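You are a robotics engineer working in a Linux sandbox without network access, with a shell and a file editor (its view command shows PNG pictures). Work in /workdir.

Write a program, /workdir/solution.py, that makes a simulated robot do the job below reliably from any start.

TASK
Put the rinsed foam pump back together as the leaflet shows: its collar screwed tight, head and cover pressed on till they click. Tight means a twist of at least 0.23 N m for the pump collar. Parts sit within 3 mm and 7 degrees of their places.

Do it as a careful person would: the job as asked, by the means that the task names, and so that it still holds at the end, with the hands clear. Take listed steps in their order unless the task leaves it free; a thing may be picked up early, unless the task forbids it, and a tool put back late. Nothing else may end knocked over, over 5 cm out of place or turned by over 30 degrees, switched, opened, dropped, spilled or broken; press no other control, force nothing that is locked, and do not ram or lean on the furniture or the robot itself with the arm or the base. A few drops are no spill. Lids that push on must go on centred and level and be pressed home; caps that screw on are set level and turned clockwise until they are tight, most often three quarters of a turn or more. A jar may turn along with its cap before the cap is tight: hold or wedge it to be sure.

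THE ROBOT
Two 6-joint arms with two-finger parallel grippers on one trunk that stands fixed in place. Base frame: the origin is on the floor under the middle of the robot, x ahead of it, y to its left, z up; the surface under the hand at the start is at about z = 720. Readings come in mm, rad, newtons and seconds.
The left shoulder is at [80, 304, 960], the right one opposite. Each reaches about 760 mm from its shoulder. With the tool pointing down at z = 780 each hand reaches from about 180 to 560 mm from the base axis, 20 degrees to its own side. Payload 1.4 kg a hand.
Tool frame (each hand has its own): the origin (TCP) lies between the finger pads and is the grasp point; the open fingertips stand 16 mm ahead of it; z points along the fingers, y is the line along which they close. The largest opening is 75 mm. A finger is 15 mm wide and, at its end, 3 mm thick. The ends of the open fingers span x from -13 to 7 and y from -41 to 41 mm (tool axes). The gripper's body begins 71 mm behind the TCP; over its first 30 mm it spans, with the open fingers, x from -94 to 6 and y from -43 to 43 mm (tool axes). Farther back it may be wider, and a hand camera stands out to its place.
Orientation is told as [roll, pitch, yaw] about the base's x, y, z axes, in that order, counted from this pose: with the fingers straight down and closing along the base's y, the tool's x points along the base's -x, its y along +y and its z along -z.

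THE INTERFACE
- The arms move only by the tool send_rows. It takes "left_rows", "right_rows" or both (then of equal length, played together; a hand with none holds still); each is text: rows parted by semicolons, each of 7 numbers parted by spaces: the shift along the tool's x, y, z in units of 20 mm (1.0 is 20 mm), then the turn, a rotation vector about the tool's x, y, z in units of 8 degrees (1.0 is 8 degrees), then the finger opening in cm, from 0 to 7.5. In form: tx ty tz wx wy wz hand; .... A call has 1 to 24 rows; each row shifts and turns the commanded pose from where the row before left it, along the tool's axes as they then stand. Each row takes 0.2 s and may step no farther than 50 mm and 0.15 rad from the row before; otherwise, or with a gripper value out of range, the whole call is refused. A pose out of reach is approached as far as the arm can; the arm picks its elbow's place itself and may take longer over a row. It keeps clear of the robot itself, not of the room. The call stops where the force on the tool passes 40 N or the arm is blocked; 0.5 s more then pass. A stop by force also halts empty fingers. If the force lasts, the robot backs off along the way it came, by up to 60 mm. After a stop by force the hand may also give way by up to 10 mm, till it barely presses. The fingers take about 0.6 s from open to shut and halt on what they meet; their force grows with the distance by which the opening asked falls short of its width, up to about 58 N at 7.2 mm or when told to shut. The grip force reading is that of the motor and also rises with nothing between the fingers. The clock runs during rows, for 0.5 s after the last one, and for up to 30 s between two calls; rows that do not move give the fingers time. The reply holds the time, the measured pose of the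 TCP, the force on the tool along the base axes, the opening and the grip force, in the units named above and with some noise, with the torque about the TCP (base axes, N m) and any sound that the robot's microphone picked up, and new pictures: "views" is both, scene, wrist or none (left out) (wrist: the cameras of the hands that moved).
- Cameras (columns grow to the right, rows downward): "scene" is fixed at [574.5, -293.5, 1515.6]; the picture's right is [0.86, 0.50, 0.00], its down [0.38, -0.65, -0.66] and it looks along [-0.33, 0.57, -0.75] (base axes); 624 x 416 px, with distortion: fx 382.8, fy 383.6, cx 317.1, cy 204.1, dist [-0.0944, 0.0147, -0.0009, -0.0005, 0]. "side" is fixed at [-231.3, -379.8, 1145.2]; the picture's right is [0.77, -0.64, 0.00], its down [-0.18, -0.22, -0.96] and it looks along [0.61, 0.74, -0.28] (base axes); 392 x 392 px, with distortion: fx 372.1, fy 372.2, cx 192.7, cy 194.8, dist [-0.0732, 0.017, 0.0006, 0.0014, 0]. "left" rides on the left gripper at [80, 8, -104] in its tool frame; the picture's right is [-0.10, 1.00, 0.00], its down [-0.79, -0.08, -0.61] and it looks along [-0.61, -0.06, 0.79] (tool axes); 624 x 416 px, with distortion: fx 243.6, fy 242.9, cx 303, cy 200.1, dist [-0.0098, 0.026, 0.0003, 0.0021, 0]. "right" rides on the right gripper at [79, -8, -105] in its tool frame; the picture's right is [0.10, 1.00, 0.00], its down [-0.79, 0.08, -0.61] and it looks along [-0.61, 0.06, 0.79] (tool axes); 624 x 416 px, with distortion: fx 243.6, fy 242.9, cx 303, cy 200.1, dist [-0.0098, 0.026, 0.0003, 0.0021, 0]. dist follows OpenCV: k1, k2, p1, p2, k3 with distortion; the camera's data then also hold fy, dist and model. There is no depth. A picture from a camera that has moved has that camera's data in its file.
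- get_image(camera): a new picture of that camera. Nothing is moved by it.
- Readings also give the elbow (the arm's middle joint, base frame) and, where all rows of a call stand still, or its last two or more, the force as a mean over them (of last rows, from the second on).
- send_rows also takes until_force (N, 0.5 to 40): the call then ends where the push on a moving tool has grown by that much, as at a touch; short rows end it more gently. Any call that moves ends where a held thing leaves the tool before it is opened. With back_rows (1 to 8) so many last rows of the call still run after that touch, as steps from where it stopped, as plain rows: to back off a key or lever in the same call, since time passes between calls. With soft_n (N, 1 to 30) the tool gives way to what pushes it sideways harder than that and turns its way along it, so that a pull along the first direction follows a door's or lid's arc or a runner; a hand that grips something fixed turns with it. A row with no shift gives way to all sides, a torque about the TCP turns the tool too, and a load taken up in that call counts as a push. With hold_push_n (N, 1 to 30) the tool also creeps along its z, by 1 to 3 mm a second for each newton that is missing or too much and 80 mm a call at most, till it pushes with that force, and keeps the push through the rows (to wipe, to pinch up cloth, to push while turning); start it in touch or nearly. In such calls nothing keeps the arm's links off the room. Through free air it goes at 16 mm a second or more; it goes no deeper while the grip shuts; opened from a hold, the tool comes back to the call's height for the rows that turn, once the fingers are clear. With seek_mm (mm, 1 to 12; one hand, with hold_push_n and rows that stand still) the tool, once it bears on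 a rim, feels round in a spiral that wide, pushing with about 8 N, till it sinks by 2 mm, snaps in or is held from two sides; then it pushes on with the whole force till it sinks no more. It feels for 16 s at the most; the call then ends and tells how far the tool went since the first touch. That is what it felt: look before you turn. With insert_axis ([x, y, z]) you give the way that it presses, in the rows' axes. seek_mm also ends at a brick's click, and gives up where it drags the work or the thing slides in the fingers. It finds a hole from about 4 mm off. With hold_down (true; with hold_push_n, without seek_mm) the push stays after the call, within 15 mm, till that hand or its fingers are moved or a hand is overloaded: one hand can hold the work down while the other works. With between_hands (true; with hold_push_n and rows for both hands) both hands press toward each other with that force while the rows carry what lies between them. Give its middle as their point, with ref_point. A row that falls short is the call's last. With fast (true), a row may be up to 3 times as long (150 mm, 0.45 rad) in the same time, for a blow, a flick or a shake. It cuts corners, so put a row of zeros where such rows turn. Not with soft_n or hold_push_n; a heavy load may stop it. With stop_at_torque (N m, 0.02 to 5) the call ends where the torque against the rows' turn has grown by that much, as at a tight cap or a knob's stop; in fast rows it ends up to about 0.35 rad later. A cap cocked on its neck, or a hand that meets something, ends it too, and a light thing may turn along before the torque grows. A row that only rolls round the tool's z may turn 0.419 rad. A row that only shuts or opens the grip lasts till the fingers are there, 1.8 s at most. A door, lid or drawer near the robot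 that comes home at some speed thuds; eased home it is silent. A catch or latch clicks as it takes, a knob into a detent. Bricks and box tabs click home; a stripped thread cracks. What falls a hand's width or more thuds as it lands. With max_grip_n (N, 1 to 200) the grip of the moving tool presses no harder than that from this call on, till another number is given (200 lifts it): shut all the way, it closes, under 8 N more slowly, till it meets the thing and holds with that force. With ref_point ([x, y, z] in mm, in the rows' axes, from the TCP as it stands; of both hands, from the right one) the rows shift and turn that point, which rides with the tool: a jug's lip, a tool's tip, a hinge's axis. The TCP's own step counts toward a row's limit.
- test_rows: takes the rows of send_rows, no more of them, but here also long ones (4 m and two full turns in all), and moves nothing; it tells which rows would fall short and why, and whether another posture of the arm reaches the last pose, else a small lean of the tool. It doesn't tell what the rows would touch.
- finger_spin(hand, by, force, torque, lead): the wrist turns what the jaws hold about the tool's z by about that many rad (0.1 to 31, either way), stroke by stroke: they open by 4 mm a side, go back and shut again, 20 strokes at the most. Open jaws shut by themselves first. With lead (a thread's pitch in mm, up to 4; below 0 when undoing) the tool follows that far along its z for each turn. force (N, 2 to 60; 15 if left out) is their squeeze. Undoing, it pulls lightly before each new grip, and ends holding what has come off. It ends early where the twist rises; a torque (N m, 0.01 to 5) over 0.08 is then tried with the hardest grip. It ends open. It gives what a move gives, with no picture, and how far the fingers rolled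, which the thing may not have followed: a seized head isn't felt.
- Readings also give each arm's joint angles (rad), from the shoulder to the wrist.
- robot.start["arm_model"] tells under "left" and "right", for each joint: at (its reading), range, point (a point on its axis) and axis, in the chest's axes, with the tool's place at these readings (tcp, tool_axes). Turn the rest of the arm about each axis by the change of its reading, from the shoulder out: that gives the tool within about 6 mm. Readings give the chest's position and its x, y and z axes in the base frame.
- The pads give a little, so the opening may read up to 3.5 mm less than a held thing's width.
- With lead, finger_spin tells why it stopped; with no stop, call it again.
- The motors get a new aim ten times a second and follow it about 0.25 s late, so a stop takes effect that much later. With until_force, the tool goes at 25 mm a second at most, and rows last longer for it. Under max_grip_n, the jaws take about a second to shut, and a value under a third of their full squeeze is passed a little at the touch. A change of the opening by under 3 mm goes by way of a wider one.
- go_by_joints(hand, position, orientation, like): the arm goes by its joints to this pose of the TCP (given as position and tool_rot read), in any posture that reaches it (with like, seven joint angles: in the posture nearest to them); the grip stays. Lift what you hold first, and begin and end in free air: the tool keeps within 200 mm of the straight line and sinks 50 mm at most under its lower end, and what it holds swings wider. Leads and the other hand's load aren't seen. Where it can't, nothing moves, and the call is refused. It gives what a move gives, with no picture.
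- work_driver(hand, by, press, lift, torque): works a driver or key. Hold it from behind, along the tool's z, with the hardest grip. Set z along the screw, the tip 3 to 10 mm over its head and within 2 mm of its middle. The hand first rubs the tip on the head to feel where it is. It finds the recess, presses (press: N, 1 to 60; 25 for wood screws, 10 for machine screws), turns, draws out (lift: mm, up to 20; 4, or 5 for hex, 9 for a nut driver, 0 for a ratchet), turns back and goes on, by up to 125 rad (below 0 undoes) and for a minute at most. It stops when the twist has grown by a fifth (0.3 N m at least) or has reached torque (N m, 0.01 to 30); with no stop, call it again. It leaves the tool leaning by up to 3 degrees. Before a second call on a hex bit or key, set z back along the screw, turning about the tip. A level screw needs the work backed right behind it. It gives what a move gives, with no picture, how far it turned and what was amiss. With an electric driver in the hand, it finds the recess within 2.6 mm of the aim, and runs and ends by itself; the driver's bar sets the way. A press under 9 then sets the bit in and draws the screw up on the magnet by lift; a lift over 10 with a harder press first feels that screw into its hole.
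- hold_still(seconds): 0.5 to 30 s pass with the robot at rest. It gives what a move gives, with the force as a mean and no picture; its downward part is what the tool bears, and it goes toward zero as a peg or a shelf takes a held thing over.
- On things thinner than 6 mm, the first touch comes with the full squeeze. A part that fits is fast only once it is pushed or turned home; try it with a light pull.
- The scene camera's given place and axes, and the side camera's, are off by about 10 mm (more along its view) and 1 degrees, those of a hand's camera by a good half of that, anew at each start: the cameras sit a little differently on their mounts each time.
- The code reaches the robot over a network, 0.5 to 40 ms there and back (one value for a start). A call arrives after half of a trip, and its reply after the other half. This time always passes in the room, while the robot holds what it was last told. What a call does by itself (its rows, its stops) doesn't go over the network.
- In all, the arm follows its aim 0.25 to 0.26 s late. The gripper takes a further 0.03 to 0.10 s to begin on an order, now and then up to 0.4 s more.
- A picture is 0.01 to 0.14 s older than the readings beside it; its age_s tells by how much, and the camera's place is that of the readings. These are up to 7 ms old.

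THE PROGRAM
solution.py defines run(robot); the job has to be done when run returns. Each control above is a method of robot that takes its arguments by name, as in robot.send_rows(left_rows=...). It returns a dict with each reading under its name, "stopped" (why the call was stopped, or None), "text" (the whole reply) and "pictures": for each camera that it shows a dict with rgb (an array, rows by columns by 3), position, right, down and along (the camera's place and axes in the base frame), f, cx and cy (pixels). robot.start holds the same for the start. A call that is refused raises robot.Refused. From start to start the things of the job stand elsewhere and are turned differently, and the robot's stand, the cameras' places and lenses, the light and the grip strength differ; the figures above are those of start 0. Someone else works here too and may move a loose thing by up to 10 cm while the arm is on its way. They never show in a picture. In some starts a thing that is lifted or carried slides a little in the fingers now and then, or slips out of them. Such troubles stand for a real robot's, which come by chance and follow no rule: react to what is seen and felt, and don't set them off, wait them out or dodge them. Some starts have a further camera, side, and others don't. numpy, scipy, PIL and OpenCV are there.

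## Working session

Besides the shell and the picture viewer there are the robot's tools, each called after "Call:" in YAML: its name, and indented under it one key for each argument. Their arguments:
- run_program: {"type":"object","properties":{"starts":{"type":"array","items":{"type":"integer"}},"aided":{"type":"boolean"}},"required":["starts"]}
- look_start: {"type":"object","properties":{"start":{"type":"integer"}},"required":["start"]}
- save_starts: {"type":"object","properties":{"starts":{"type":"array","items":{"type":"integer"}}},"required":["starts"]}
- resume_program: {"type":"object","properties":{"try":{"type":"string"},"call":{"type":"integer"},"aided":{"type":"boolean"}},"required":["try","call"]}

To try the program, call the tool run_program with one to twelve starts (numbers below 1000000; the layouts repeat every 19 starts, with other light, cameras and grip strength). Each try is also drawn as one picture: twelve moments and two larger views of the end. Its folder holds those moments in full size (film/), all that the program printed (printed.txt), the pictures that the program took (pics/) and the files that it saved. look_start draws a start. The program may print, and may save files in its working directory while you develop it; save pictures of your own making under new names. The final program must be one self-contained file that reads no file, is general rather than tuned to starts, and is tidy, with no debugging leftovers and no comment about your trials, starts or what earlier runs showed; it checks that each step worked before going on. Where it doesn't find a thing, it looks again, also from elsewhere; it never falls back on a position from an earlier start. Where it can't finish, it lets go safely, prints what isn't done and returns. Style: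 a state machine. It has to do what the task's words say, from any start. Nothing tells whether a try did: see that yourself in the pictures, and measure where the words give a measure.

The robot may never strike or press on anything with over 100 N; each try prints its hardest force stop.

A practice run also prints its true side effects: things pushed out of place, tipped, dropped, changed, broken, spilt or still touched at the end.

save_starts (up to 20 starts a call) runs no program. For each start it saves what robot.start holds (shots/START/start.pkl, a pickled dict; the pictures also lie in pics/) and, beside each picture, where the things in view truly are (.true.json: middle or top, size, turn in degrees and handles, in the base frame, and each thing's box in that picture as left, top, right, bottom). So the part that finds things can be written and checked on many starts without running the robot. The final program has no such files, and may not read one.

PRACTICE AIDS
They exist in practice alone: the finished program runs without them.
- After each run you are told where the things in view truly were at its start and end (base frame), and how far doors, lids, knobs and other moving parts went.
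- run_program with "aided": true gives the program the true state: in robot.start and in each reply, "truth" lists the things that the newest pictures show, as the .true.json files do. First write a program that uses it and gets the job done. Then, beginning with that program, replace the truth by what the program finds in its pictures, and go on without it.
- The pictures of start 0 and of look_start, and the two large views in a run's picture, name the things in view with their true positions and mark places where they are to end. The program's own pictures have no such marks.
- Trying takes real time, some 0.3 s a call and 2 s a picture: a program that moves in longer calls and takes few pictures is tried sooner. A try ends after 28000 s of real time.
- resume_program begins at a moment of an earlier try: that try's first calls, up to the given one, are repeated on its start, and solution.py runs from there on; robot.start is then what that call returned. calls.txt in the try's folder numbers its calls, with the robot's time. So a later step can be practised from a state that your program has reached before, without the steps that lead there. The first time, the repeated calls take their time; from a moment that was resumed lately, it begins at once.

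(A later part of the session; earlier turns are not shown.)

```bash
cd /workdir; cat dev/src/5_arm.py dev/src/2_parts.py
```

```text
# ---------------------------------------------------------------- the arms

class Link:
    """The robot and its latest reply."""

    def __init__(self, robot):
        self.robot, self.reply, self.snaps = robot, robot.start, 0

    def send(self, **arguments):
        try:
            self.reply = self.robot.send_rows(**arguments)
        except self.robot.Refused as refusal:
            raise Setback(f"a motion was refused: {refusal}") from None
        self.snaps += any(line.startswith("heard") and ("snap" in line or "click" in line)
                          for line in self.reply["text"].splitlines())

    def look(self, *arms):
        self.send(views="wrist", **{arm.name + "_rows": arm.row(np.zeros(3), np.zeros(3)) for arm in arms})
        return [View(self.reply["pictures"][arm.name], arm) for arm in arms]


class Arm:
    """One arm: its readings, its calibration, what it holds (in tool axes) and its motions."""

    def __init__(self, link, room, name):
        self.link, self.room, self.name = link, room, name
        self.side = 1 if name == "left" else -1
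        self.base = np.array(link.reply["chest position"]) + [60, 300 * self.side, 0]
        self.parked = self.base + [200, 20 * self.side, 40], facing(0.1 * self.side)
        self.other, self.load, self.held_gap, self.barred = None, [], 0.0, []
        self.error, self.offset = np.zeros(15), np.zeros(3)
        self.opening = min(75.0, self.gap)
        picture = link.reply["pictures"][name]
        tcp, rot = self.reading()
        axes = np.array([picture["right"], picture["down"], picture["along"]]).T
        self.eye, self.eye_axes = find_mount(picture, rot.T @ (picture["position"] - tcp), rot.T @ axes,
                                             self.side, self.gap)

    def read(self, what):
        return np.array(self.link.reply[self.name + "_" + what], float)

    @property
    def gap(self):
        return max(float(self.read("finger_gap")), 0.0)

    def reading(self):
        return self.read("position"), Rotation.from_euler("xyz", self.read("tool_rot")).as_matrix() @ DOWN

    def joints(self):
        return inverse(self.base, *self.reading())

    def true_pose(self, q, error=None):
        error = self.error if error is None else error
        tcp, rot, _ = forward(self.base, q + joint_error(error, q))
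        return tcp + error[9:12] + rot @ error[12:], rot

    def pose(self):
        return self.true_pose(self.joints())

    def solve(self, tcp, rot):
        """The joint readings at which the tool truly has this pose."""
        q = inverse(self.base, tcp - self.error[9:12] - rot @ self.error[12:], rot)
        return q - joint_error(self.error, q - joint_error(self.error, q))

    def held(self):
        return [body.moved(*self.pose()) for body in self.load]

    def take(self, bodies):
        tcp, rot = self.pose()
        self.load, self.held_gap = [body.moved(-rot.T @ tcp, rot.T) for body in bodies], self.gap

    def faces(self, point):
        """Whether a point is well in view of the hand's camera."""
        tcp, rot = self.pose()
        sight = (point - tcp - rot @ self.eye) @ rot @ self.eye_axes
        return norm(sight) < 290 and unit(sight)[2] > 0.7

    def outline(self):
        """The arm as it stands, in groups of balls whose convex hulls cover it."""
        q = self.joints()
        links = link_balls(forward(self.base, q + joint_error(self.error, q))[2])
        return [carried(balls, *self.pose()) for balls in hand_balls(self.gap)] + [links[2:8], links[7:]]

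    def balls(self, q, gap=None, load=()):
        """The arm at some joints, as balls with the margin that each piece needs."""
        finger, thumb, palm, camera = hand_balls(self.gap if gap is None else gap)
        hand = np.vstack([finger, thumb, palm + [0, 0, 0, 4], camera + [0, 0, 0, 5]] + [body.balls() for body in load])
        links = link_balls(forward(self.base, q + joint_error(self.error, q))[2]) + [0, 0, 0, 8]
        return np.concatenate([links[..., 2:, :], carried(hand, *self.true_pose(q))], -2)

    def clearance(self, q, gap=None, load=(), without=(), beside=None, low=False):
        """The room left round the arm at each row of joints, and to the balls beside, if given.

        With low, being close to the table does not count as long as it is not touched.
        """
        free = np.full(len(q), -100.0)
        good = joint_room(q) > 0.03
        if good.any():
            balls = self.balls(q[good], gap, load)
            space = self.room.distance(balls[..., :3], (*without, "table") if low else without)
            space = np.where(balls[..., 2] - balls[..., 3] < TABLE, np.minimum(space, balls[..., 2] - TABLE), space)
            upper = balls[:, :1, :3] - self.base
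            hand = balls[:, 5:, :3] - self.base
            share = np.clip((hand * upper).sum(-1, keepdims=True) / LINKS[0] ** 2, 0, 1)
            space[:, 5:] = np.minimum(space[:, 5:], norm(hand - share * upper) - 46)
            for k in range(0, len(balls), 32) if beside is not None else ():
                apart = (cdist(balls[k:k + 32, :, :3].reshape(-1, 3), beside[:, :3]) - beside[:, 3]).min(1)
                space[k:k + 32] = np.minimum(space[k:k + 32], apart.reshape(-1, space.shape[1]))
            free[good] = (space - balls[..., 3]).min(1)
        return free

    def shuns(self, q):
        """For each row of joints, how often the arm has failed to get to about there."""
        return (np.abs(q[..., None, :] - np.reshape(self.barred, (-1, 6))).max(-1) < 0.15).sum(-1)

    def row(self, shift, rotation):
        return " ".join(f"{v:.4f}" for v in (*shift / 20, *np.degrees(rotation) / 8, self.opening / 10))

    def play(self, tcps, rots, **options):
        """Runs through read poses. False where a stop that the options asked for ended it early."""
        tcp, rot = self.reading()
        rows = []
        for next_tcp, next_rot in zip(tcps, rots):
            shift, rotation = rot.T @ (next_tcp - tcp), turn_vector(rot.T @ next_rot)
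            count = 1 + int(max(norm(shift) / 48, norm(rotation) / 0.147))
            rows += [self.row(turn(-k / count * rotation) @ shift / count, rotation / count) for k in range(count)]
            tcp, rot = next_tcp, next_rot
        for first in range(0, len(rows), 24):
            self.link.send(**{self.name + "_rows": ";".join(rows[first:first + 24])}, **options)
            if self.load and not self.holds():
                raise Setback(f"the {self.load[0].kind.name} left the fingers")
            if "out of reach" in self.link.reply["text"]:
                self.barred.append(inverse(self.base, tcp, rot))
                raise Setback(f"the {self.name} arm could not get there")
            if self.link.reply["stopped"]:
                if "until_force" in options or "stop_at_torque" in options:
                    return False
                raise Setback(self.link.reply["stopped"])
        return True

    def holds(self):
        return self.gap > max(0.6 * self.held_gap - 0.5, 0.6)

    @staticmethod
    def eased(steps):
        share = np.linspace(0, 1, 2 + int(1.5 * steps))[1:, None]
        return share * share * (3 - 2 * share)

    def line(self, tcp, rot=None, step=20, **options):
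        """Goes straight to a pose. Each call also makes up for what the last one fell short."""
        q = self.solve(tcp, self.pose()[1] if rot is None else rot)
        if joint_room(q) < -0.05:
            raise Setback(f"a pose is out of the {self.name} arm's reach")
        (start, start_rot), (end, end_rot, _) = self.reading(), forward(self.base, q)
        rotation = turn_vector(start_rot.T @ end_rot)
        share = self.eased(max(norm(end - start) / step, norm(rotation) / min(0.13, step / 100)))
        return self.play(start + share * (end - start), start_rot @ turn(share * rotation), **options)

    def settle(self, tcp, rot, within=1.2):
        """Makes up for sag and friction, but does not go on pushing against something."""
        rest = self.read("ft_force")
        for _ in range(3):
            if norm(self.pose()[0] - tcp) < within or norm(self.read("ft_force") - rest) > 7:
                break
            self.line(tcp, rot, step=8)

    def nudge(self, shift):
        """A small shift in a single row, which scatters less than a longer motion does."""
        tcp, rot = self.reading()
        self.play([tcp + rot @ self.pose()[1].T @ shift], [rot])

    def twist(self, angle):
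        """Turns the hand about the plumb line through what it pinches."""
        tcp, rot = self.pose()
        rotation = rot.T @ (angle * UP)
        pinch = np.array([0, 0, PINCH_DEPTH])
        self.link.send(**{self.name + "_rows": self.row(pinch - turn(rotation) @ pinch, rotation)})

    def swing(self, goal):
        """Goes to some joints with all of them turning evenly."""
        start = self.joints()
        tcps, rots, _ = forward(self.base, start + np.linspace(0, 1, 21)[:, None] * (goal - start))
        turns = norm(turn_vector(rots[1:] @ rots[:-1].transpose(0, 2, 1)))
        steps = 20 * max(norm(np.diff(tcps, axis=0)).max() / (25 if self.load else 40), turns.max() / 0.14)
        self.play(*forward(self.base, start + self.eased(steps) * (goal - start))[:2])

    def travel(self, tcp, rot):
        """Goes to a pose by a way that keeps clear of everything."""
        goal = self.solve(tcp, rot)
        if np.abs(goal - self.joints()).max() > 0.015:
            for q in self.route(self.joints(), goal):
                self.swing(q)

    def route(self, start, goal):
        """Joints to pass from start to goal: the cheapest way through a web whose legs are checked as needed."""
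        beside = self.other.balls(self.other.joints(), load=self.other.load)
        ends = np.array([start, goal])
        end_free, end_tcps = self.clearance(ends, None, self.load, (), beside), self.true_pose(ends)[0]
        if end_free[1] < min(-6, end_free[0]):
            self.barred.append(goal)
            raise Setback(f"there is no room for the {self.name} arm where it should go")
        near = np.vstack([self.ways_out(q) for q in ends])
        spread = np.random.default_rng(0).normal(0, 0.35, (8,) + near.shape)
        nodes = np.vstack([near, (near + spread).reshape(-1, 6)])
        nodes = np.vstack([ends, nodes[self.clearance(nodes, None, self.load, (), beside) > 2]])
        costs, checked = cdist(nodes, nodes, "chebyshev") + 0.15, set()
        while len(checked) < 900:
            before = dijkstra(costs, indices=1, return_predecessors=True)[1]
            path = [0]
            while path[-1] != 1 and path[-1] >= 0:
                path.append(before[path[-1]])
            if path[-1] < 0:
                break
            legs = [leg for leg in zip(path, path[1:]) if frozenset(leg) not in checked]
            if not legs:
                return nodes[path[1:]]
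            for a, b in legs:
                way = np.linspace(nodes[a], nodes[b], 3 + int(costs[a, b] / 0.05))
                wanted = np.minimum(20, (end_free + 0.3 * norm(self.true_pose(way)[0][:, None] - end_tcps)).min(1) - 1)
                free = self.clearance(way, None, self.load, (), beside)
                blocked = ((free - np.minimum(wanted, 0.5 * wanted)).min() < -1 or free[1:-1].min() < -50
                           or self.shuns(way[cdist(way, ends, "chebyshev").min(1) > 0.3]).any())
                costs[a, b] = costs[b, a] = np.inf if blocked else costs[a, b] + 0.3 * max((wanted - free).max(), 0)
                checked.add(frozenset((a, b)))
        self.barred.append(goal)
        raise Setback(f"the {self.name} arm has no clear way")

    def ways_out(self, q):
        """Joints to pass on leaving q: above it, behind it, and drawn in toward the shoulder."""
        tcp, rot = self.true_pose(q)
        drawn_in = np.array([q[0], -0.15, 0.15, 0.0, 0.0, q[5]])
        back = tcp + np.array([30 * UP, 70 * UP, 140 * UP, -50 * rot[:, 2], -90 * rot[:, 2] + 30 * UP,
                               90 * unit((self.base - tcp) * [1, 1, 0]) + 30 * UP])
        return np.vstack([self.solve(back, np.array([rot] * len(back))), (q + drawn_in) / 2, drawn_in])

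    def park(self):
        self.travel(*self.parked)

    def grip(self, opening, squeeze=None):
        self.opening = float(np.clip(opening, 0, 75))
        options = {"max_grip_n": squeeze} if squeeze else {}
        self.link.send(**{self.name + "_rows": self.row(np.zeros(3), np.zeros(3))}, **options)


# ---------------------------------------------------------------- the parts

class Kind:
    """A part as a solid of revolution.

    The profile, (radius, height), runs from the foot up the outside and down the inside. The tint
    is the mix of red, green and blue in which the part is brighter than its surroundings (none for
    a part that is told by its fine texture), and contrast is by about how much at least. A pale or
    black part is also told by the run of its faint edges. The part is held with squeeze newtons at the first of
    the heights pinches, and at any of them to be set down again.
    """

    def __init__(self, name, profile, tint, contrast, pinches=(0.0,), squeeze=0.0, clear=False):
        self.name, self.contrast, self.squeeze, self.clear = name, contrast, squeeze, clear
        self.pinches, self.pinch = pinches, pinches[0]
        self.profile = np.array(profile, float)
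        self.tint = None if tint is None else np.array(tint, np.float32)
        self.pale, self.faint = tint is GREY, tint in (GREY, BLACK)
        self.radius, self.height = self.profile.max(0)
        self.stands = self.height < 5 * self.profile[1, 0]
        section = np.zeros((int(self.height * 5) + 12, int(self.radius * 5) + 12), np.uint8)
        corners = self.profile - (self.profile[:, :1] == 0) * [1, 0]
        cv2.fillPoly(section, [np.round((corners * 5 + [0, 5]) * 16).astype(np.int32)], 1, shift=4)
        self.section = section > 0
        self.core = cv2.erode(section, np.ones((3, 3), np.uint8), borderType=cv2.BORDER_REPLICATE) > 0
        self.field = cv2.distanceTransform(1 - np.pad(section, ((150, 150), (0, 150))), cv2.DIST_L2, 0) / 5
        self.known_edges = {}
        heights = np.arange(0.5, self.height)
        self.bulk = np.average(heights, weights=[self.radius_at(h, h) ** 2 for h in heights]) - self.height / 2

    def width_at(self, height):
        return 2 * self.radius_at(height - 3, height + 3)

    def radius_at(self, low, high):
        rows = self.section[max(int(low * 5) + 5, 0):max(int(high * 5) + 6, 0)]
        return np.nonzero(rows.any(0))[0].max() / 5 if rows.any() else 0.0

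    def distance(self, radial, height):
        cell = np.stack([height * 5 + 155, radial * 5], -1)
        inside = np.clip(cell, 0, np.array(self.field.shape) - 1)
        row, column = np.moveaxis(np.round(inside).astype(int), -1, 0)
        return np.hypot(self.field[row, column], norm(cell - inside) / 5)

    def hit(self, section, starts, ways, reach):
        points = starts[:, None] + reach[None, :, None] * ways[:, None]
        row = np.clip(np.round(points[..., 2] * 5 + 5).astype(int), 0, section.shape[0] - 1)
        column = np.minimum(np.round(norm(points[..., :2]) * 5).astype(int), section.shape[1] - 1)
        return section[row, column].any(1)

    def edges(self, eye):
        """Points, tangents and outward ways (zero off the outline) of the edges seen from eye."""
        sight = eye - UP * self.height / 2
        key = (round(np.arctan2(sight[2], norm(sight[:2])) / 0.03), round(np.log(max(norm(sight), 60)) / 0.06))
        if key not in self.known_edges:
            rise, distance = key[0] * 0.03, np.exp(key[1] * 0.06)
            spot = distance * np.array([abs(np.cos(rise)), 0, np.sin(rise)]) + UP * self.height / 2
            self.known_edges[key] = self.trace_edges(spot, distance / 100)
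        return self.known_edges[key] @ about(2, np.arctan2(eye[1], eye[0])).T

    def trace_edges(self, eye, step):
        def swept(pairs, angles):
            return np.stack(np.broadcast_arrays(pairs[..., 0] * np.cos(angles), pairs[..., 0] * np.sin(angles),
                                                pairs[..., 1]), -1)

        runs = np.diff(self.profile, axis=0)
        normals = unit(runs[:, ::-1] * [1, -1])
        found = []
        for k, (start, run, normal) in enumerate(zip(self.profile, runs, normals)):
            cosine = (start[0] - normal[1] * (eye[2] - start[1]) / max(normal[0], 1e-6)) / eye[0]
            if normal[0] > 1e-3 and abs(cosine) < 1:
                count = max(1, int(norm(run) / step))
                line = start + (np.arange(count)[:, None] + 0.5) / count * run
                for angle in np.arccos(cosine) * np.array([[1], [-1]]) * np.ones(count):
                    found.append([swept(line, angle), swept(unit(run), angle), swept(normal, angle)])
            before = normals[k - 1]
            if k and start[0] > 0 and before[0] * normal[1] > before[1] * normal[0]:
                count = max(6, int(2 * np.pi * start[0] / step))
                angle = (np.arange(count) + 0.5) * 2 * np.pi / count
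                ring = swept(start, angle)
                lit = [((eye - ring) * swept(n, angle)).sum(1) > 0 for n in (before, normal)]
                rim = lit[0] != lit[1]
                keep = rim | (lit[0] & lit[1] & (before @ normal < 0.8))
                tangent = swept(np.array([1.0, 0]), angle + np.pi / 2)
                found.append([ring[keep], tangent[keep], (swept(before + normal, angle) * rim[:, None])[keep]])
        points, tangents, normals = np.concatenate(found, 1)
        sight = unit(eye - points)
        reach = np.arange(0.8, np.hypot(self.height, 2 * self.radius), 0.8)
        outward = unit(np.cross(tangents, sight))
        outward *= np.sign((outward * normals).sum(1))[:, None]
        outward[self.hit(self.section, points + 0.8 * outward, sight, np.r_[-reach, reach])] = 0
        return np.array([points, tangents, outward])[:, ~self.hit(self.core, points, sight, reach)]

    def rests(self):
        """Ways to lie on the table other than upright: the axis' slope and the middle's height."""
        hull = cv2.convexHull(np.vstack([self.profile, self.profile * [-1, 1]]).astype(np.float32))[:, 0]
        middle = np.array([0, self.height / 2])
        found = []
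        for a, b in zip(hull, np.roll(hull, -1, 0)):
            inward = unit((b - a)[::-1] * [1, -1])
            inward *= np.sign(inward @ (middle - a))
            steady = 0 < (middle + [0, self.bulk] - a) @ unit(b - a) < norm(b - a)
            if steady and norm(b - a) > 0.15 * self.height and inward[0] >= 0 and inward[1] < 0.9:
                found.append((np.arccos(np.clip(inward[1], -1, 1)), inward @ (middle - a)))
        return found


GREY, BLACK = (0.33, 0.33, 0.33), (-0.33, -0.33, -0.33)
BOTTLE = Kind("bottle", [(0, 0), (27, 0), (29, 2), (29, 88), (26.8, 96), (19.5, 103), (19.5, 118), (16.6, 118),
                         (16.6, 100), (26, 88), (26, 3), (0, 3)], GREY, 0.1, pinches=(111, 75, 45), squeeze=30)
BARREL = Kind("barrel", [(0, 0), (2.5, 0), (2.5, 44), (7.5, 48), (7.5, 74), (16, 82), (16, 106), (19, 106), (19, 114),
                         (14.3, 114), (14.3, 83), (5.8, 75), (5.8, 50), (0, 50)], (-1, 0, 1), 0.15, pinches=(110, 88, 60), squeeze=35)
SPRING = Kind("spring", [(0, 0), (4.9, 0), (4.9, 36), (0, 36)], None, 0.1, pinches=(32, 18), squeeze=10)
PIN = Kind("pin", [(0, 0), (0.8, 0), (2.5, 4.5), (2.5, 26), (4.8, 26), (4.8, 28.5), (2.5, 28.5), (2.5, 44), (1.5, 46), (0, 46)],
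           (1, -0.5, -0.5), 0.15, pinches=(42, 14), squeeze=12)
PISTON = Kind("piston", [(0, 0), (13.5, 0), (13.5, 10), (6.2, 10), (6.2, 47.2), (4, 47.2), (4, 12), (0, 12)],
              (-0.5, 1, -0.5), 0.1, pinches=(38, 24), squeeze=35)
COLLAR = Kind("collar", [(20.5, 0), (25.4, 0), (25.4, 14.4), (23, 14.4), (23, 24), (10, 24), (10, 30.3), (6.8, 30.3),
                         (6.8, 20.5), (20.5, 20.5), (20.5, 0)], (0.5, 0.5, -1), 0.2, pinches=(9.5,), squeeze=35)
MESH = Kind("mesh", [(0, 0), (3.5, 0), (3.5, 10), (6, 10), (6, 20), (0, 20)], (1, 0, -1), 0.2, pinches=(18, 14), squeeze=20)
HEAD = Kind("head", [(6.3, 0), (9.2, 0), (9.2, 20), (15.5, 22), (15.5, 28), (14, 29.4), (0, 29.4), (0, 21), (6.3, 21),
                     (6.3, 0)], BLACK, 0.15, pinches=(23,), squeeze=35)
COVER = Kind("cover", [(0, 0), (26, 0), (26, 52), (24, 54), (0, 54)], GREY, 0.03, pinches=(33, 20), squeeze=35, clear=True)
HOUSING = Kind("housing", [(0, 0), (29, 0), (29, 115), (22, 127), (0, 130)], (-1, 0, 1), 0.06, clear=True)

# The leaflet's order, with the height of each part's foot over the table in the finished pump.
SEAT = {BOTTLE: 0.0, BARREL: 12.0, SPRING: 62.0, PIN: 72.0, PISTON: 100.5, COLLAR: 105.8, MESH: 138.0,
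        HEAD: 137.0, COVER: 120.2}
PUMP_BELOW_MESH = tuple(SEAT)[:6]
HOLDER_PLATE, HOLDER_RAIL = 5.0, 20.0


@dataclass
class Body:
    """A part where it is believed to be. What lies under floor is hidden in something else."""
    kind: Kind
    middle: np.ndarray
    axis: np.ndarray
    floor: float = -np.inf
    score: float = 0.0

    def at(self, height):
        return self.middle + self.axis * (height - self.kind.height / 2)

    @property
    def upright(self):
        return self.axis[2] > 0.94

    def moved(self, shift, rot=np.eye(3)):
        return Body(self.kind, shift + rot @ self.middle, rot @ self.axis, score=self.score)

    def distance(self, points):
        offset = points - self.at(0)
        height = offset @ self.axis
        return self.kind.distance(norm(offset - height[..., None] * self.axis), height)

    def balls(self):
        """Small balls that trace the part's skin from inside."""
        found = []
        for height in np.linspace(2, self.kind.height - 2, 2 + int(self.kind.height / 12)):
            radius = self.kind.radius_at(height - 2, height + 2)
            ring = about(2, circle(8 if radius > 8 else 1))[:, :, 0] @ frame(self.axis).T * (radius - 2) * (radius > 8)
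            found += [np.r_[self.at(height) + spoke, 2.0] for spoke in ring]
        return np.array(found)


def standing(kind, xy, foot=0.0, floor=-np.inf):
    return Body(kind, np.array([xy[0], xy[1], TABLE + foot + kind.height / 2]), UP, TABLE + floor)
```

```bash
cd /workdir; cat dev/src/6_plans.py; cat dev/lg.sh
```

```text
# ---------------------------------------------------------------- planning

PINCH_DEPTH = 10.0
APPROACH = 45.0
CAMERA_PITCH = 0.658
WORK_SPOT = np.array([335.0, 150.0])


def ease(arm, tcps, rots, gap, without=(), beside=None):
    """How freely an arm can take each series of poses (last axis): up to 2, and -inf where it cannot."""
    q = arm.solve(tcps, np.broadcast_to(rots, tcps.shape + (3,)))
    merit = np.minimum(joint_room(q).min(-1), 0.45) / 0.45
    able, free = merit > 0.12, np.full(merit.shape, 20.0)
    for k in range(q.shape[-2]):
        free[able] = np.minimum(free[able], arm.clearance(q[able, k], gap, (), without, beside, low=True))
        able &= free > 0
    merit += np.sqrt(np.abs(free) / 20) - 1.5 * np.exp(-np.abs(free) / 2.5) - 2 * arm.shuns(q).max(-1)
    return np.where(able, merit, -np.inf)


def way_out(room, body):
    """The sideways shift, mostly none, after which a part can be lifted straight up."""
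    sideways = [np.zeros(3)] + [length * unit(way * [1, 1, 0]) + 3 * UP for length in (10, 30, 55, 80)
                                for way in (body.axis, *about(2, circle(12))[:, :, 0])]
    balls = body.balls()[:, :3]
    now = room.distance(balls, (body.kind, "table"))
    least = np.where(now > 0, np.minimum(now, 3) - 2.5, -np.inf)
    for shift in sideways:
        steps = np.vstack([np.linspace(0.2, 1, 5)[:, None] * shift, shift + np.arange(6, 100, 6)[:, None] * UP])
        if (room.distance(balls + steps[:, None], (body.kind, "table")) > least).all():
            return shift
    return sideways[0]


@dataclass
class Grip:
    """A way to take a part: at the height pinch, with the fingers set aside along the tool's x.

    A lying part may be taken askew by skew. It then swivels on the table as the fingers shut.
    """
    arm: Arm
    body: Body
    pinch: float
    play: float
    aside: float = 0.0
    skew: float = 0.0
    rot: np.ndarray = None
    merit: float = 0.0

    @property
    def width(self):
        return self.body.kind.width_at(self.pinch)

    @property
    def opening(self):
        return min(self.width + self.play, 75)

    @property
    def tcp(self):
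        """Raised where the fingertips would touch the table."""
        tcp = self.body.at(self.pinch) + self.rot @ [self.aside, 0, -PINCH_DEPTH]
        tips = carried(np.vstack(hand_balls(self.opening)[:2]), tcp, self.rot)
        return tcp + UP * np.maximum(TABLE + 1.2 - (tips[..., 2] - tips[..., 3]).min(-1), 0)[..., None]

    @property
    def gripped(self):
        pinch = self.body.at(self.pinch)
        return self.body.moved(-pinch).moved(pinch, about(2, self.skew))

    @property
    def load(self):
        return self.gripped.moved(-self.rot.T @ self.tcp, self.rot.T)

    def on(self, body):
        """This grip on the part where it is seen now, turned with it if the arm can follow."""
        turned = replace(self, body=body, rot=swing_onto(self.body.axis, body.axis) @ self.rot)
        return turned if joint_room(self.arm.solve(turned.tcp, turned.rot)) > 0.05 else replace(self, body=body)

    def approach(self):
        """Shifts along the tool's axes from this grip to where the hand stops to look, the farthest first.

        Beside something tall, the hand looks from farther up as well and comes down away from that.
        """
        sides, backs = np.array([0, -4, 4, -8, 8]), np.array([14, 30, APPROACH, 55, 65, APPROACH + 35])
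        tcps = self.tcp + grid(sides, [0], -backs) @ self.rot.T
        free = self.arm.clearance(self.arm.solve(tcps, np.array([self.rot] * len(tcps))), without=(self.body.kind, "table"))
        free = free.reshape(len(sides), -1)
        far = free[0, 2] < 10 and free[0, -1] > free[0, 2] + 3
        side = sides[np.minimum(free[:, :6 if far else 3].min(1), 7).argmax()]
        return grid([side], [0], [-APPROACH - 35, -APPROACH - 20, -14] if far else [-APPROACH, -14])

    def leanings(self, nozzle):
        """This grip at its best for each lean of the fingers against the part's axis."""
        body = self.gripped
        heading, lean = grid(circle(36), np.r_[span(np.pi, 0.15), -0.07, 0.07]).T
        rot = frame(body.axis) @ facing(heading, lean)
        keep = (np.abs(rot[:, 2, 1]) < 0.2) & (rot[:, 2, 2] < -0.3)
        rot, lean = rot[keep], lean[keep]
        tcp, out = replace(self, rot=rot).tcp, way_out(self.arm.room, self.body)
        shut = carried(np.vstack(hand_balls(self.width + 1.5)), tcp, rot)
        poses = np.stack([tcp, *(tcp - back * rot[:, :, 2] for back in (APPROACH / 2, APPROACH))], 1)
        merit = np.minimum(ease(self.arm, poses, rot[:, None], self.opening, (body.kind,)),
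                           ease(self.arm, tcp[:, None] + out + np.array([0 * UP, 25 * UP, 50 * UP]), rot[:, None],
                                self.width, (body.kind,)))
        merit -= 2 * np.abs(rot[:, 2, 1]) + 0.5 * (1 + rot[:, 2, 2]) + 1.5 * np.abs(np.sin(lean)) * body.upright
        merit -= 8 * np.maximum(np.abs(rot @ unit(self.arm.eye) @ body.axis) - 0.88, 0) * (not body.kind.stands)
        if nozzle is not None:
            merit -= 4 * np.maximum(np.abs(rot[:, :, 1] @ nozzle) - 0.3, 0)
        able = merit > -np.inf
        merit[able] -= 1.5 * ~self.arm.room.in_sight(poses[able, 1] + rot[able] @ self.arm.eye, body.at(self.pinch), (body.kind,))
        core = (body.at(self.pinch + span(4, 2)[:, None]) - tcp[:, None]) @ rot
        merit[~((np.abs(core[..., 0]) < 6) & (core[..., 2] < FINGERTIP - 1)).any(1)] = -np.inf
        merit[(body.distance(shut[..., :3]) - shut[..., 3]).min(1) < 0] = -np.inf
        best = [np.nonzero(lean == value)[0][merit[lean == value].argmax()] for value in np.unique(lean)]
        return [replace(self, rot=rot[k], merit=self.merit + merit[k]) for k in best if merit[k] > -np.inf]


def placings(arm, load, width, goal, rise):
    """Merits, TCPs and tool axes for bringing a held part down to goal from rise above it.

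    Where the fingers, shut or opened, would meet the pump or the table, the poses end that much higher.
    """
    rot = turn(circle(36)[:, None] * goal.axis) @ frame(goal.axis) @ frame(load.axis).T
    tcp = goal.middle - rot @ load.middle
    gap, without, lift = width + 8, (load.kind,), 0.0
    fingers = carried(np.vstack(hand_balls(width)[:2] + hand_balls(gap)[:2]), tcp, rot)
    if goal.upright and goal.at(0)[2] > TABLE + 10:
        lifts = np.arange(0, 60, 0.5)
        free = (arm.room.distance(fingers[0, :, :3] + lifts[:, None, None] * UP, without) - fingers[0, :, 3]).min(1)
        lift = lifts[free < 1.5].max(initial=-0.5) + 0.5
    fall = np.clip(TABLE - 3.5 - (fingers[..., 2] - fingers[..., 3]).min(1), 0, 12)
    tcp = tcp + (lift + fall[:, None]) * UP
    merit = ease(arm, tcp[:, None] + np.array([4, 25, max(rise - lift, 50)])[:, None] * UP, rot[:, None], gap, without)
    return merit - 5 * np.abs(rot[:, 2, 1]) - 2 * fall, tcp, rot


def best_grip(arms, body, pinches, goals, rise, nozzle=None):
    """The best grip that leads to one of the goals (pairs of merit and Body), and that goal.

    Narrower openings, grips beside the part's middle and grips askew are tried where the room is tight.
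    """
    best = -np.inf, None, None
    ends = [body] + [replace(body, axis=-body.axis)] * (body.kind is SPRING and not body.upright)
    ways = [(22, 0, 0, 0.0), (22, -3, 0, 0.3), (11, 0, 0, 0.5), (11, -3, 0, 0.8), (11, 3, 0, 0.9)]
    askew = [(22, 0, skew, 0.7 + 2 * abs(skew)) for skew in (0.3, -0.3, 0.55, -0.55)]
    for play, aside, skew, cost in ways + askew if abs(body.axis[2]) < 0.7 else ways:
        for arm, end, pinch in product(arms, ends, pinches):
            handicap = cost + 0.5 * (arm.side < 0)
            if best[0] > max((worth for worth, _ in goals), default=-9) + 3.4 - handicap:
                continue
            grips = Grip(arm, end, pinch, play, aside, skew, merit=-handicap).leanings(nozzle)
            for grip, (worth, goal) in product(sorted(grips, key=lambda grip: -grip.merit), goals):
                if grip.merit + worth + 2 > best[0]:
                    total = grip.merit + worth + placings(arm, grip.load, grip.width, goal, rise)[0].max()
                    best = max(best, (total, grip, goal), key=lambda option: option[0])
    return best


def spot_merit(room, kind, xy):
    """How good places are for setting a part down: clear of other things, and handy for both arms."""
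    points = np.c_[xy, np.full(len(xy), TABLE + 15)]
    free = room.distance(points, (kind, "table")) - kind.radius
    return np.minimum(free, 55) / 30 - 3 * (free < 12) - (norm(xy - WORK_SPOT) / 130) ** 2


def free_spots(room, kind, count):
    xy = grid(np.arange(250, 450, 10), np.arange(-40, 340, 10))
    merit = spot_merit(room, kind, xy)
    for _ in range(count):
        yield merit.max(), xy[merit.argmax()]
        merit[norm(xy - xy[merit.argmax()]) < 50] = -np.inf


def resting_places(room, kind):
    """Merits and poses in which a part has room on the table, in a list for each spot, the handiest first."""
    for merit, xy in free_spots(room, kind, 16):
        rests = [rest for rest in list(other_ways(kind, xy))[::2]
                 if abs(rest.axis[2]) < 0.9 and room.distance(rest.balls()[:, :3], (kind, "table")).min() > 14]
        yield [(merit + 3, standing(kind, xy))] * bool(kind.stands) + [(merit / 2, rest) for rest in rests]


def waysides(arm, body, seat, rise):
    """Lists of merits and poses in which a part may be set down, to be taken from there in a better grip."""
    found = []
    for count, places in enumerate(resting_places(arm.room, body.kind), 1):
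        for merit, rest in places:
            if rest.upright:
                found.append((merit, rest))
            elif seat and not body.upright and sum(not place.upright for _, place in found) < 12:
                onward = [grip.merit + placings(arm, grip.load, grip.width, seat, rise)[0].max()
                          for grip in Grip(arm, rest, body.kind.pinch, 22).leanings(None)]
                found += [(merit + total - 3, rest) for total in [max(onward, default=-np.inf)] if total > -np.inf]
        if count % 4 == 0 and found:
            yield sorted(found, key=lambda option: -option[0])[:12]
            found = []


def viewpoints(arm, target, rises, distances, without=()):
    """Merits, TCPs, tool axes and sight lines of poses from which the camera sees target beside the fingers."""
    heading, rise, distance, below, aside = grid(circle(24), rises, distances, (0.15, 0.4), (-0.5, 0, 0.5)).T
    sight = np.c_[np.cos(rise) * np.cos(heading), np.cos(rise) * np.sin(heading), -np.sin(rise)]
    eye = target - distance[:, None] * sight
    rot = facing(heading + aside, np.pi / 2 - rise + below - CAMERA_PITCH)
    tcp = eye - rot @ arm.eye
    merit = ease(arm, tcp[:, None], rot[:, None], 75.0) - distance / 120 - 0.2 * np.abs(aside)
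    keep = merit > -np.inf
    keep[keep] = arm.clearance(arm.solve(tcp[keep], rot[keep]), 75.0) > 12
    keep[keep] = arm.room.in_sight(eye[keep], target, without)
    return merit[keep], tcp[keep], rot[keep], sight[keep]


def plan_watch(arm, mouth, merits, paths, rots):
    """Which of an arm's paths to take, and a pose from which the other hand then watches from the side."""
    view_merits, view_tcps, view_rots, sights = viewpoints(arm.other, mouth, (0.2, 0.4, 0.6), (150, 180, 215, 260), SEAT)
    view_joints = arm.other.solve(view_tcps, view_rots)
    coming = np.linspace(arm.other.solve(*arm.other.parked), view_joints, 8, axis=1)[:, 3:-1]
    best = -np.inf, None, None
    for k in np.argsort(-merits)[:24:2]:
        if merits[k] == -np.inf or not len(sights):
            break
        joints = arm.solve(paths[k], np.array([rots[k]] * len(paths[k])))
        beside = arm.balls(joints, arm.gap + 12, arm.load).reshape(-1, 4)
        own_sight = unit((mouth - paths[k, 0] - rots[k] @ arm.eye) * [1, 1, 0])
        across = np.abs(np.cross(own_sight, unit(sights * [1, 1, 0]))[:, 2])
        merit = merits[k] + view_merits + 3 * np.minimum(across, 0.92)
        chosen = np.argsort(-merit)[:400]
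        free = arm.other.clearance(view_joints[chosen], 75.0, without=(*SEAT, "table"), beside=beside)
        merit = np.where(free > 14, merit[chosen] + np.minimum(free, 35) / 25, -np.inf)
        chosen, merit = chosen[np.argsort(-merit)[:200:5]], -np.sort(-merit)[:200:5]
        free = arm.other.clearance(coming[chosen].reshape(-1, 6), 75.0, without=(*SEAT, "table"), beside=beside)
        merit += np.minimum(free.reshape(len(chosen), -1).min(1), 0) / 25
        if merit.max() > best[0]:
            v = chosen[merit.argmax()]
            best = merit.max(), k, (view_tcps[v], view_rots[v])
    if best[1] is None:
        raise Setback("there is no room for both hands at the pump")
    return best[1:]


def plan_insertion(arm, goal, rise, mouth):
    """The inserting hand's last pose, and the pose of the other hand that watches."""
    merits, tcps, rots = placings(arm, arm.load[0], arm.gap, goal, rise)
    top = goal.middle[2] + rise - (rots[0] @ arm.load[0].middle)[2]
    paths = tcps[:, None] + np.linspace(0, max(top - tcps[0, 2], 50), 3)[:, None] * UP
    k, watch = plan_watch(arm, mouth, merits, paths, rots)
    return (tcps[k], rots[k]), watch


def collar_poses(xy, yaws, lift=0.0, lean=0.0):
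    rot = facing(yaws, lean)
    return np.r_[xy[:2], TABLE + SEAT[COLLAR] + COLLAR.pinch + lift] - PINCH_DEPTH * rot[..., 2], rot


def stroke_range(arm, xy):
    """The widest run of yaws through which a hand can turn the collar, from the highest down."""
    yaws = np.arctan2(*(xy - arm.base[:2])[::-1]) - span(2.4, 0.07)
    tcp, rot = collar_poses(xy, yaws)
    able = ease(arm, tcp[:, None] + np.array([0 * UP, 45 * UP]), rot[:, None], 75.0, SEAT) > 0.9
    runs = np.split(np.arange(len(yaws)), np.nonzero(np.diff(able))[0] + 1)
    return yaws[max(runs, key=lambda run: able[run].sum())] if able.any() else yaws[:0]


HOLD_HEIGHT, HOLD_APPROACH, HOLD_TURN = 42.0, 60.0, 0.6


@dataclass
class Hold:
    """How one hand holds the bottle, at xy and lift over the table, while the other turns the collar.

    The turning hand leans by lean, takes the collar at first_yaw and starts each stroke at yaw.
    """
    xy: np.ndarray
    lift: float
    rot: np.ndarray
    first_yaw: float
    yaw: float
    lean: float


def plan_hold(turner, spot):
    """The merit of the best Hold, and that Hold. There is room for both hands only with the pump lifted."""
    holder, best = turner.other, (-np.inf, None)
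    heading, lean = grid(circle(36), (1.3, 1.4, 1.5)).T
    rots, tilts, yaws = facing(heading, lean), np.array([0, -0.25, -0.5]), circle(36)
    tcp, rot = collar_poses(spot, yaws, 0, tilts[:, None])
    taking = ease(turner, np.stack([tcp, tcp - 40 * rot[..., 2], tcp + 80 * UP], -2), rot[..., None, :, :], 72.0, PUMP_BELOW_MESH)
    for xy, lift in product((spot, *grid((330, 390), (80, 160))), (50, 80, 130)):
        worth = -lift / 150 - norm(xy - spot) / 150
        if worth + 6 < best[0]:
            continue
        tcps = np.r_[xy, TABLE + lift + HOLD_HEIGHT] - np.array([4, HOLD_APPROACH])[:, None] * rots[:, None, :, 2]
        merits = worth + ease(holder, tcps, rots[:, None], 75.0, PUMP_BELOW_MESH)
        merits[holder.clearance(holder.solve(tcps[:, 0], rots), 75.0, without=PUMP_BELOW_MESH) < 4] = -np.inf
        for k in np.argsort(-merits)[:8]:
            if merits[k] + 4 <= best[0]:
                break
            middle, tilt = grid(heading[k] + span(0.6, 0.3), tilts).T
            tcp, rot = collar_poses(xy, middle[:, None] + [HOLD_TURN / 2, 0, -HOLD_TURN / 2], lift, tilt[:, None])
            beside = holder.balls(holder.solve(tcps[k, 0], rots[k]), 75.0)
            free = turner.clearance(turner.solve(tcp, rot).reshape(-1, 6), 62.0, (), PUMP_BELOW_MESH, beside)
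            free = free.reshape(-1, 3).min(1)
            merit = merits[k] + ease(turner, tcp, rot, 62.0, PUMP_BELOW_MESH) + np.minimum(free, 30) / 15 + tilt
            merit += np.tile(np.minimum(taking.max(1) - 1.5, 0), len(merit) // len(tilts))
            merit[free < 10] = -np.inf
            j = merit.argmax()
            if merit[j] > best[0]:
                best = merit[j], Hold(xy, lift, rots[k], yaws[taking[j % len(tilts)].argmax()],
                                      middle[j] + HOLD_TURN / 2, tilt[j])
    return best


#!/bin/sh
# lg.sh RUN FROM_PATTERN [N]: the log from a pattern on, without steering
grep -v '^    steer' /workdir/runs/$1/log.txt | sed 's/ real[0-9]* sim[0-9]*//; s/; the commanded pose.*//; s/  */ /g' | grep -A${3:-40} -m1 "$2" | cut -c1-${4:-150}
```

```bash
cd /workdir; sh dev/lg.sh 046_start77 "fetch" 400 170 | head -300
```

```text
(no output)
```

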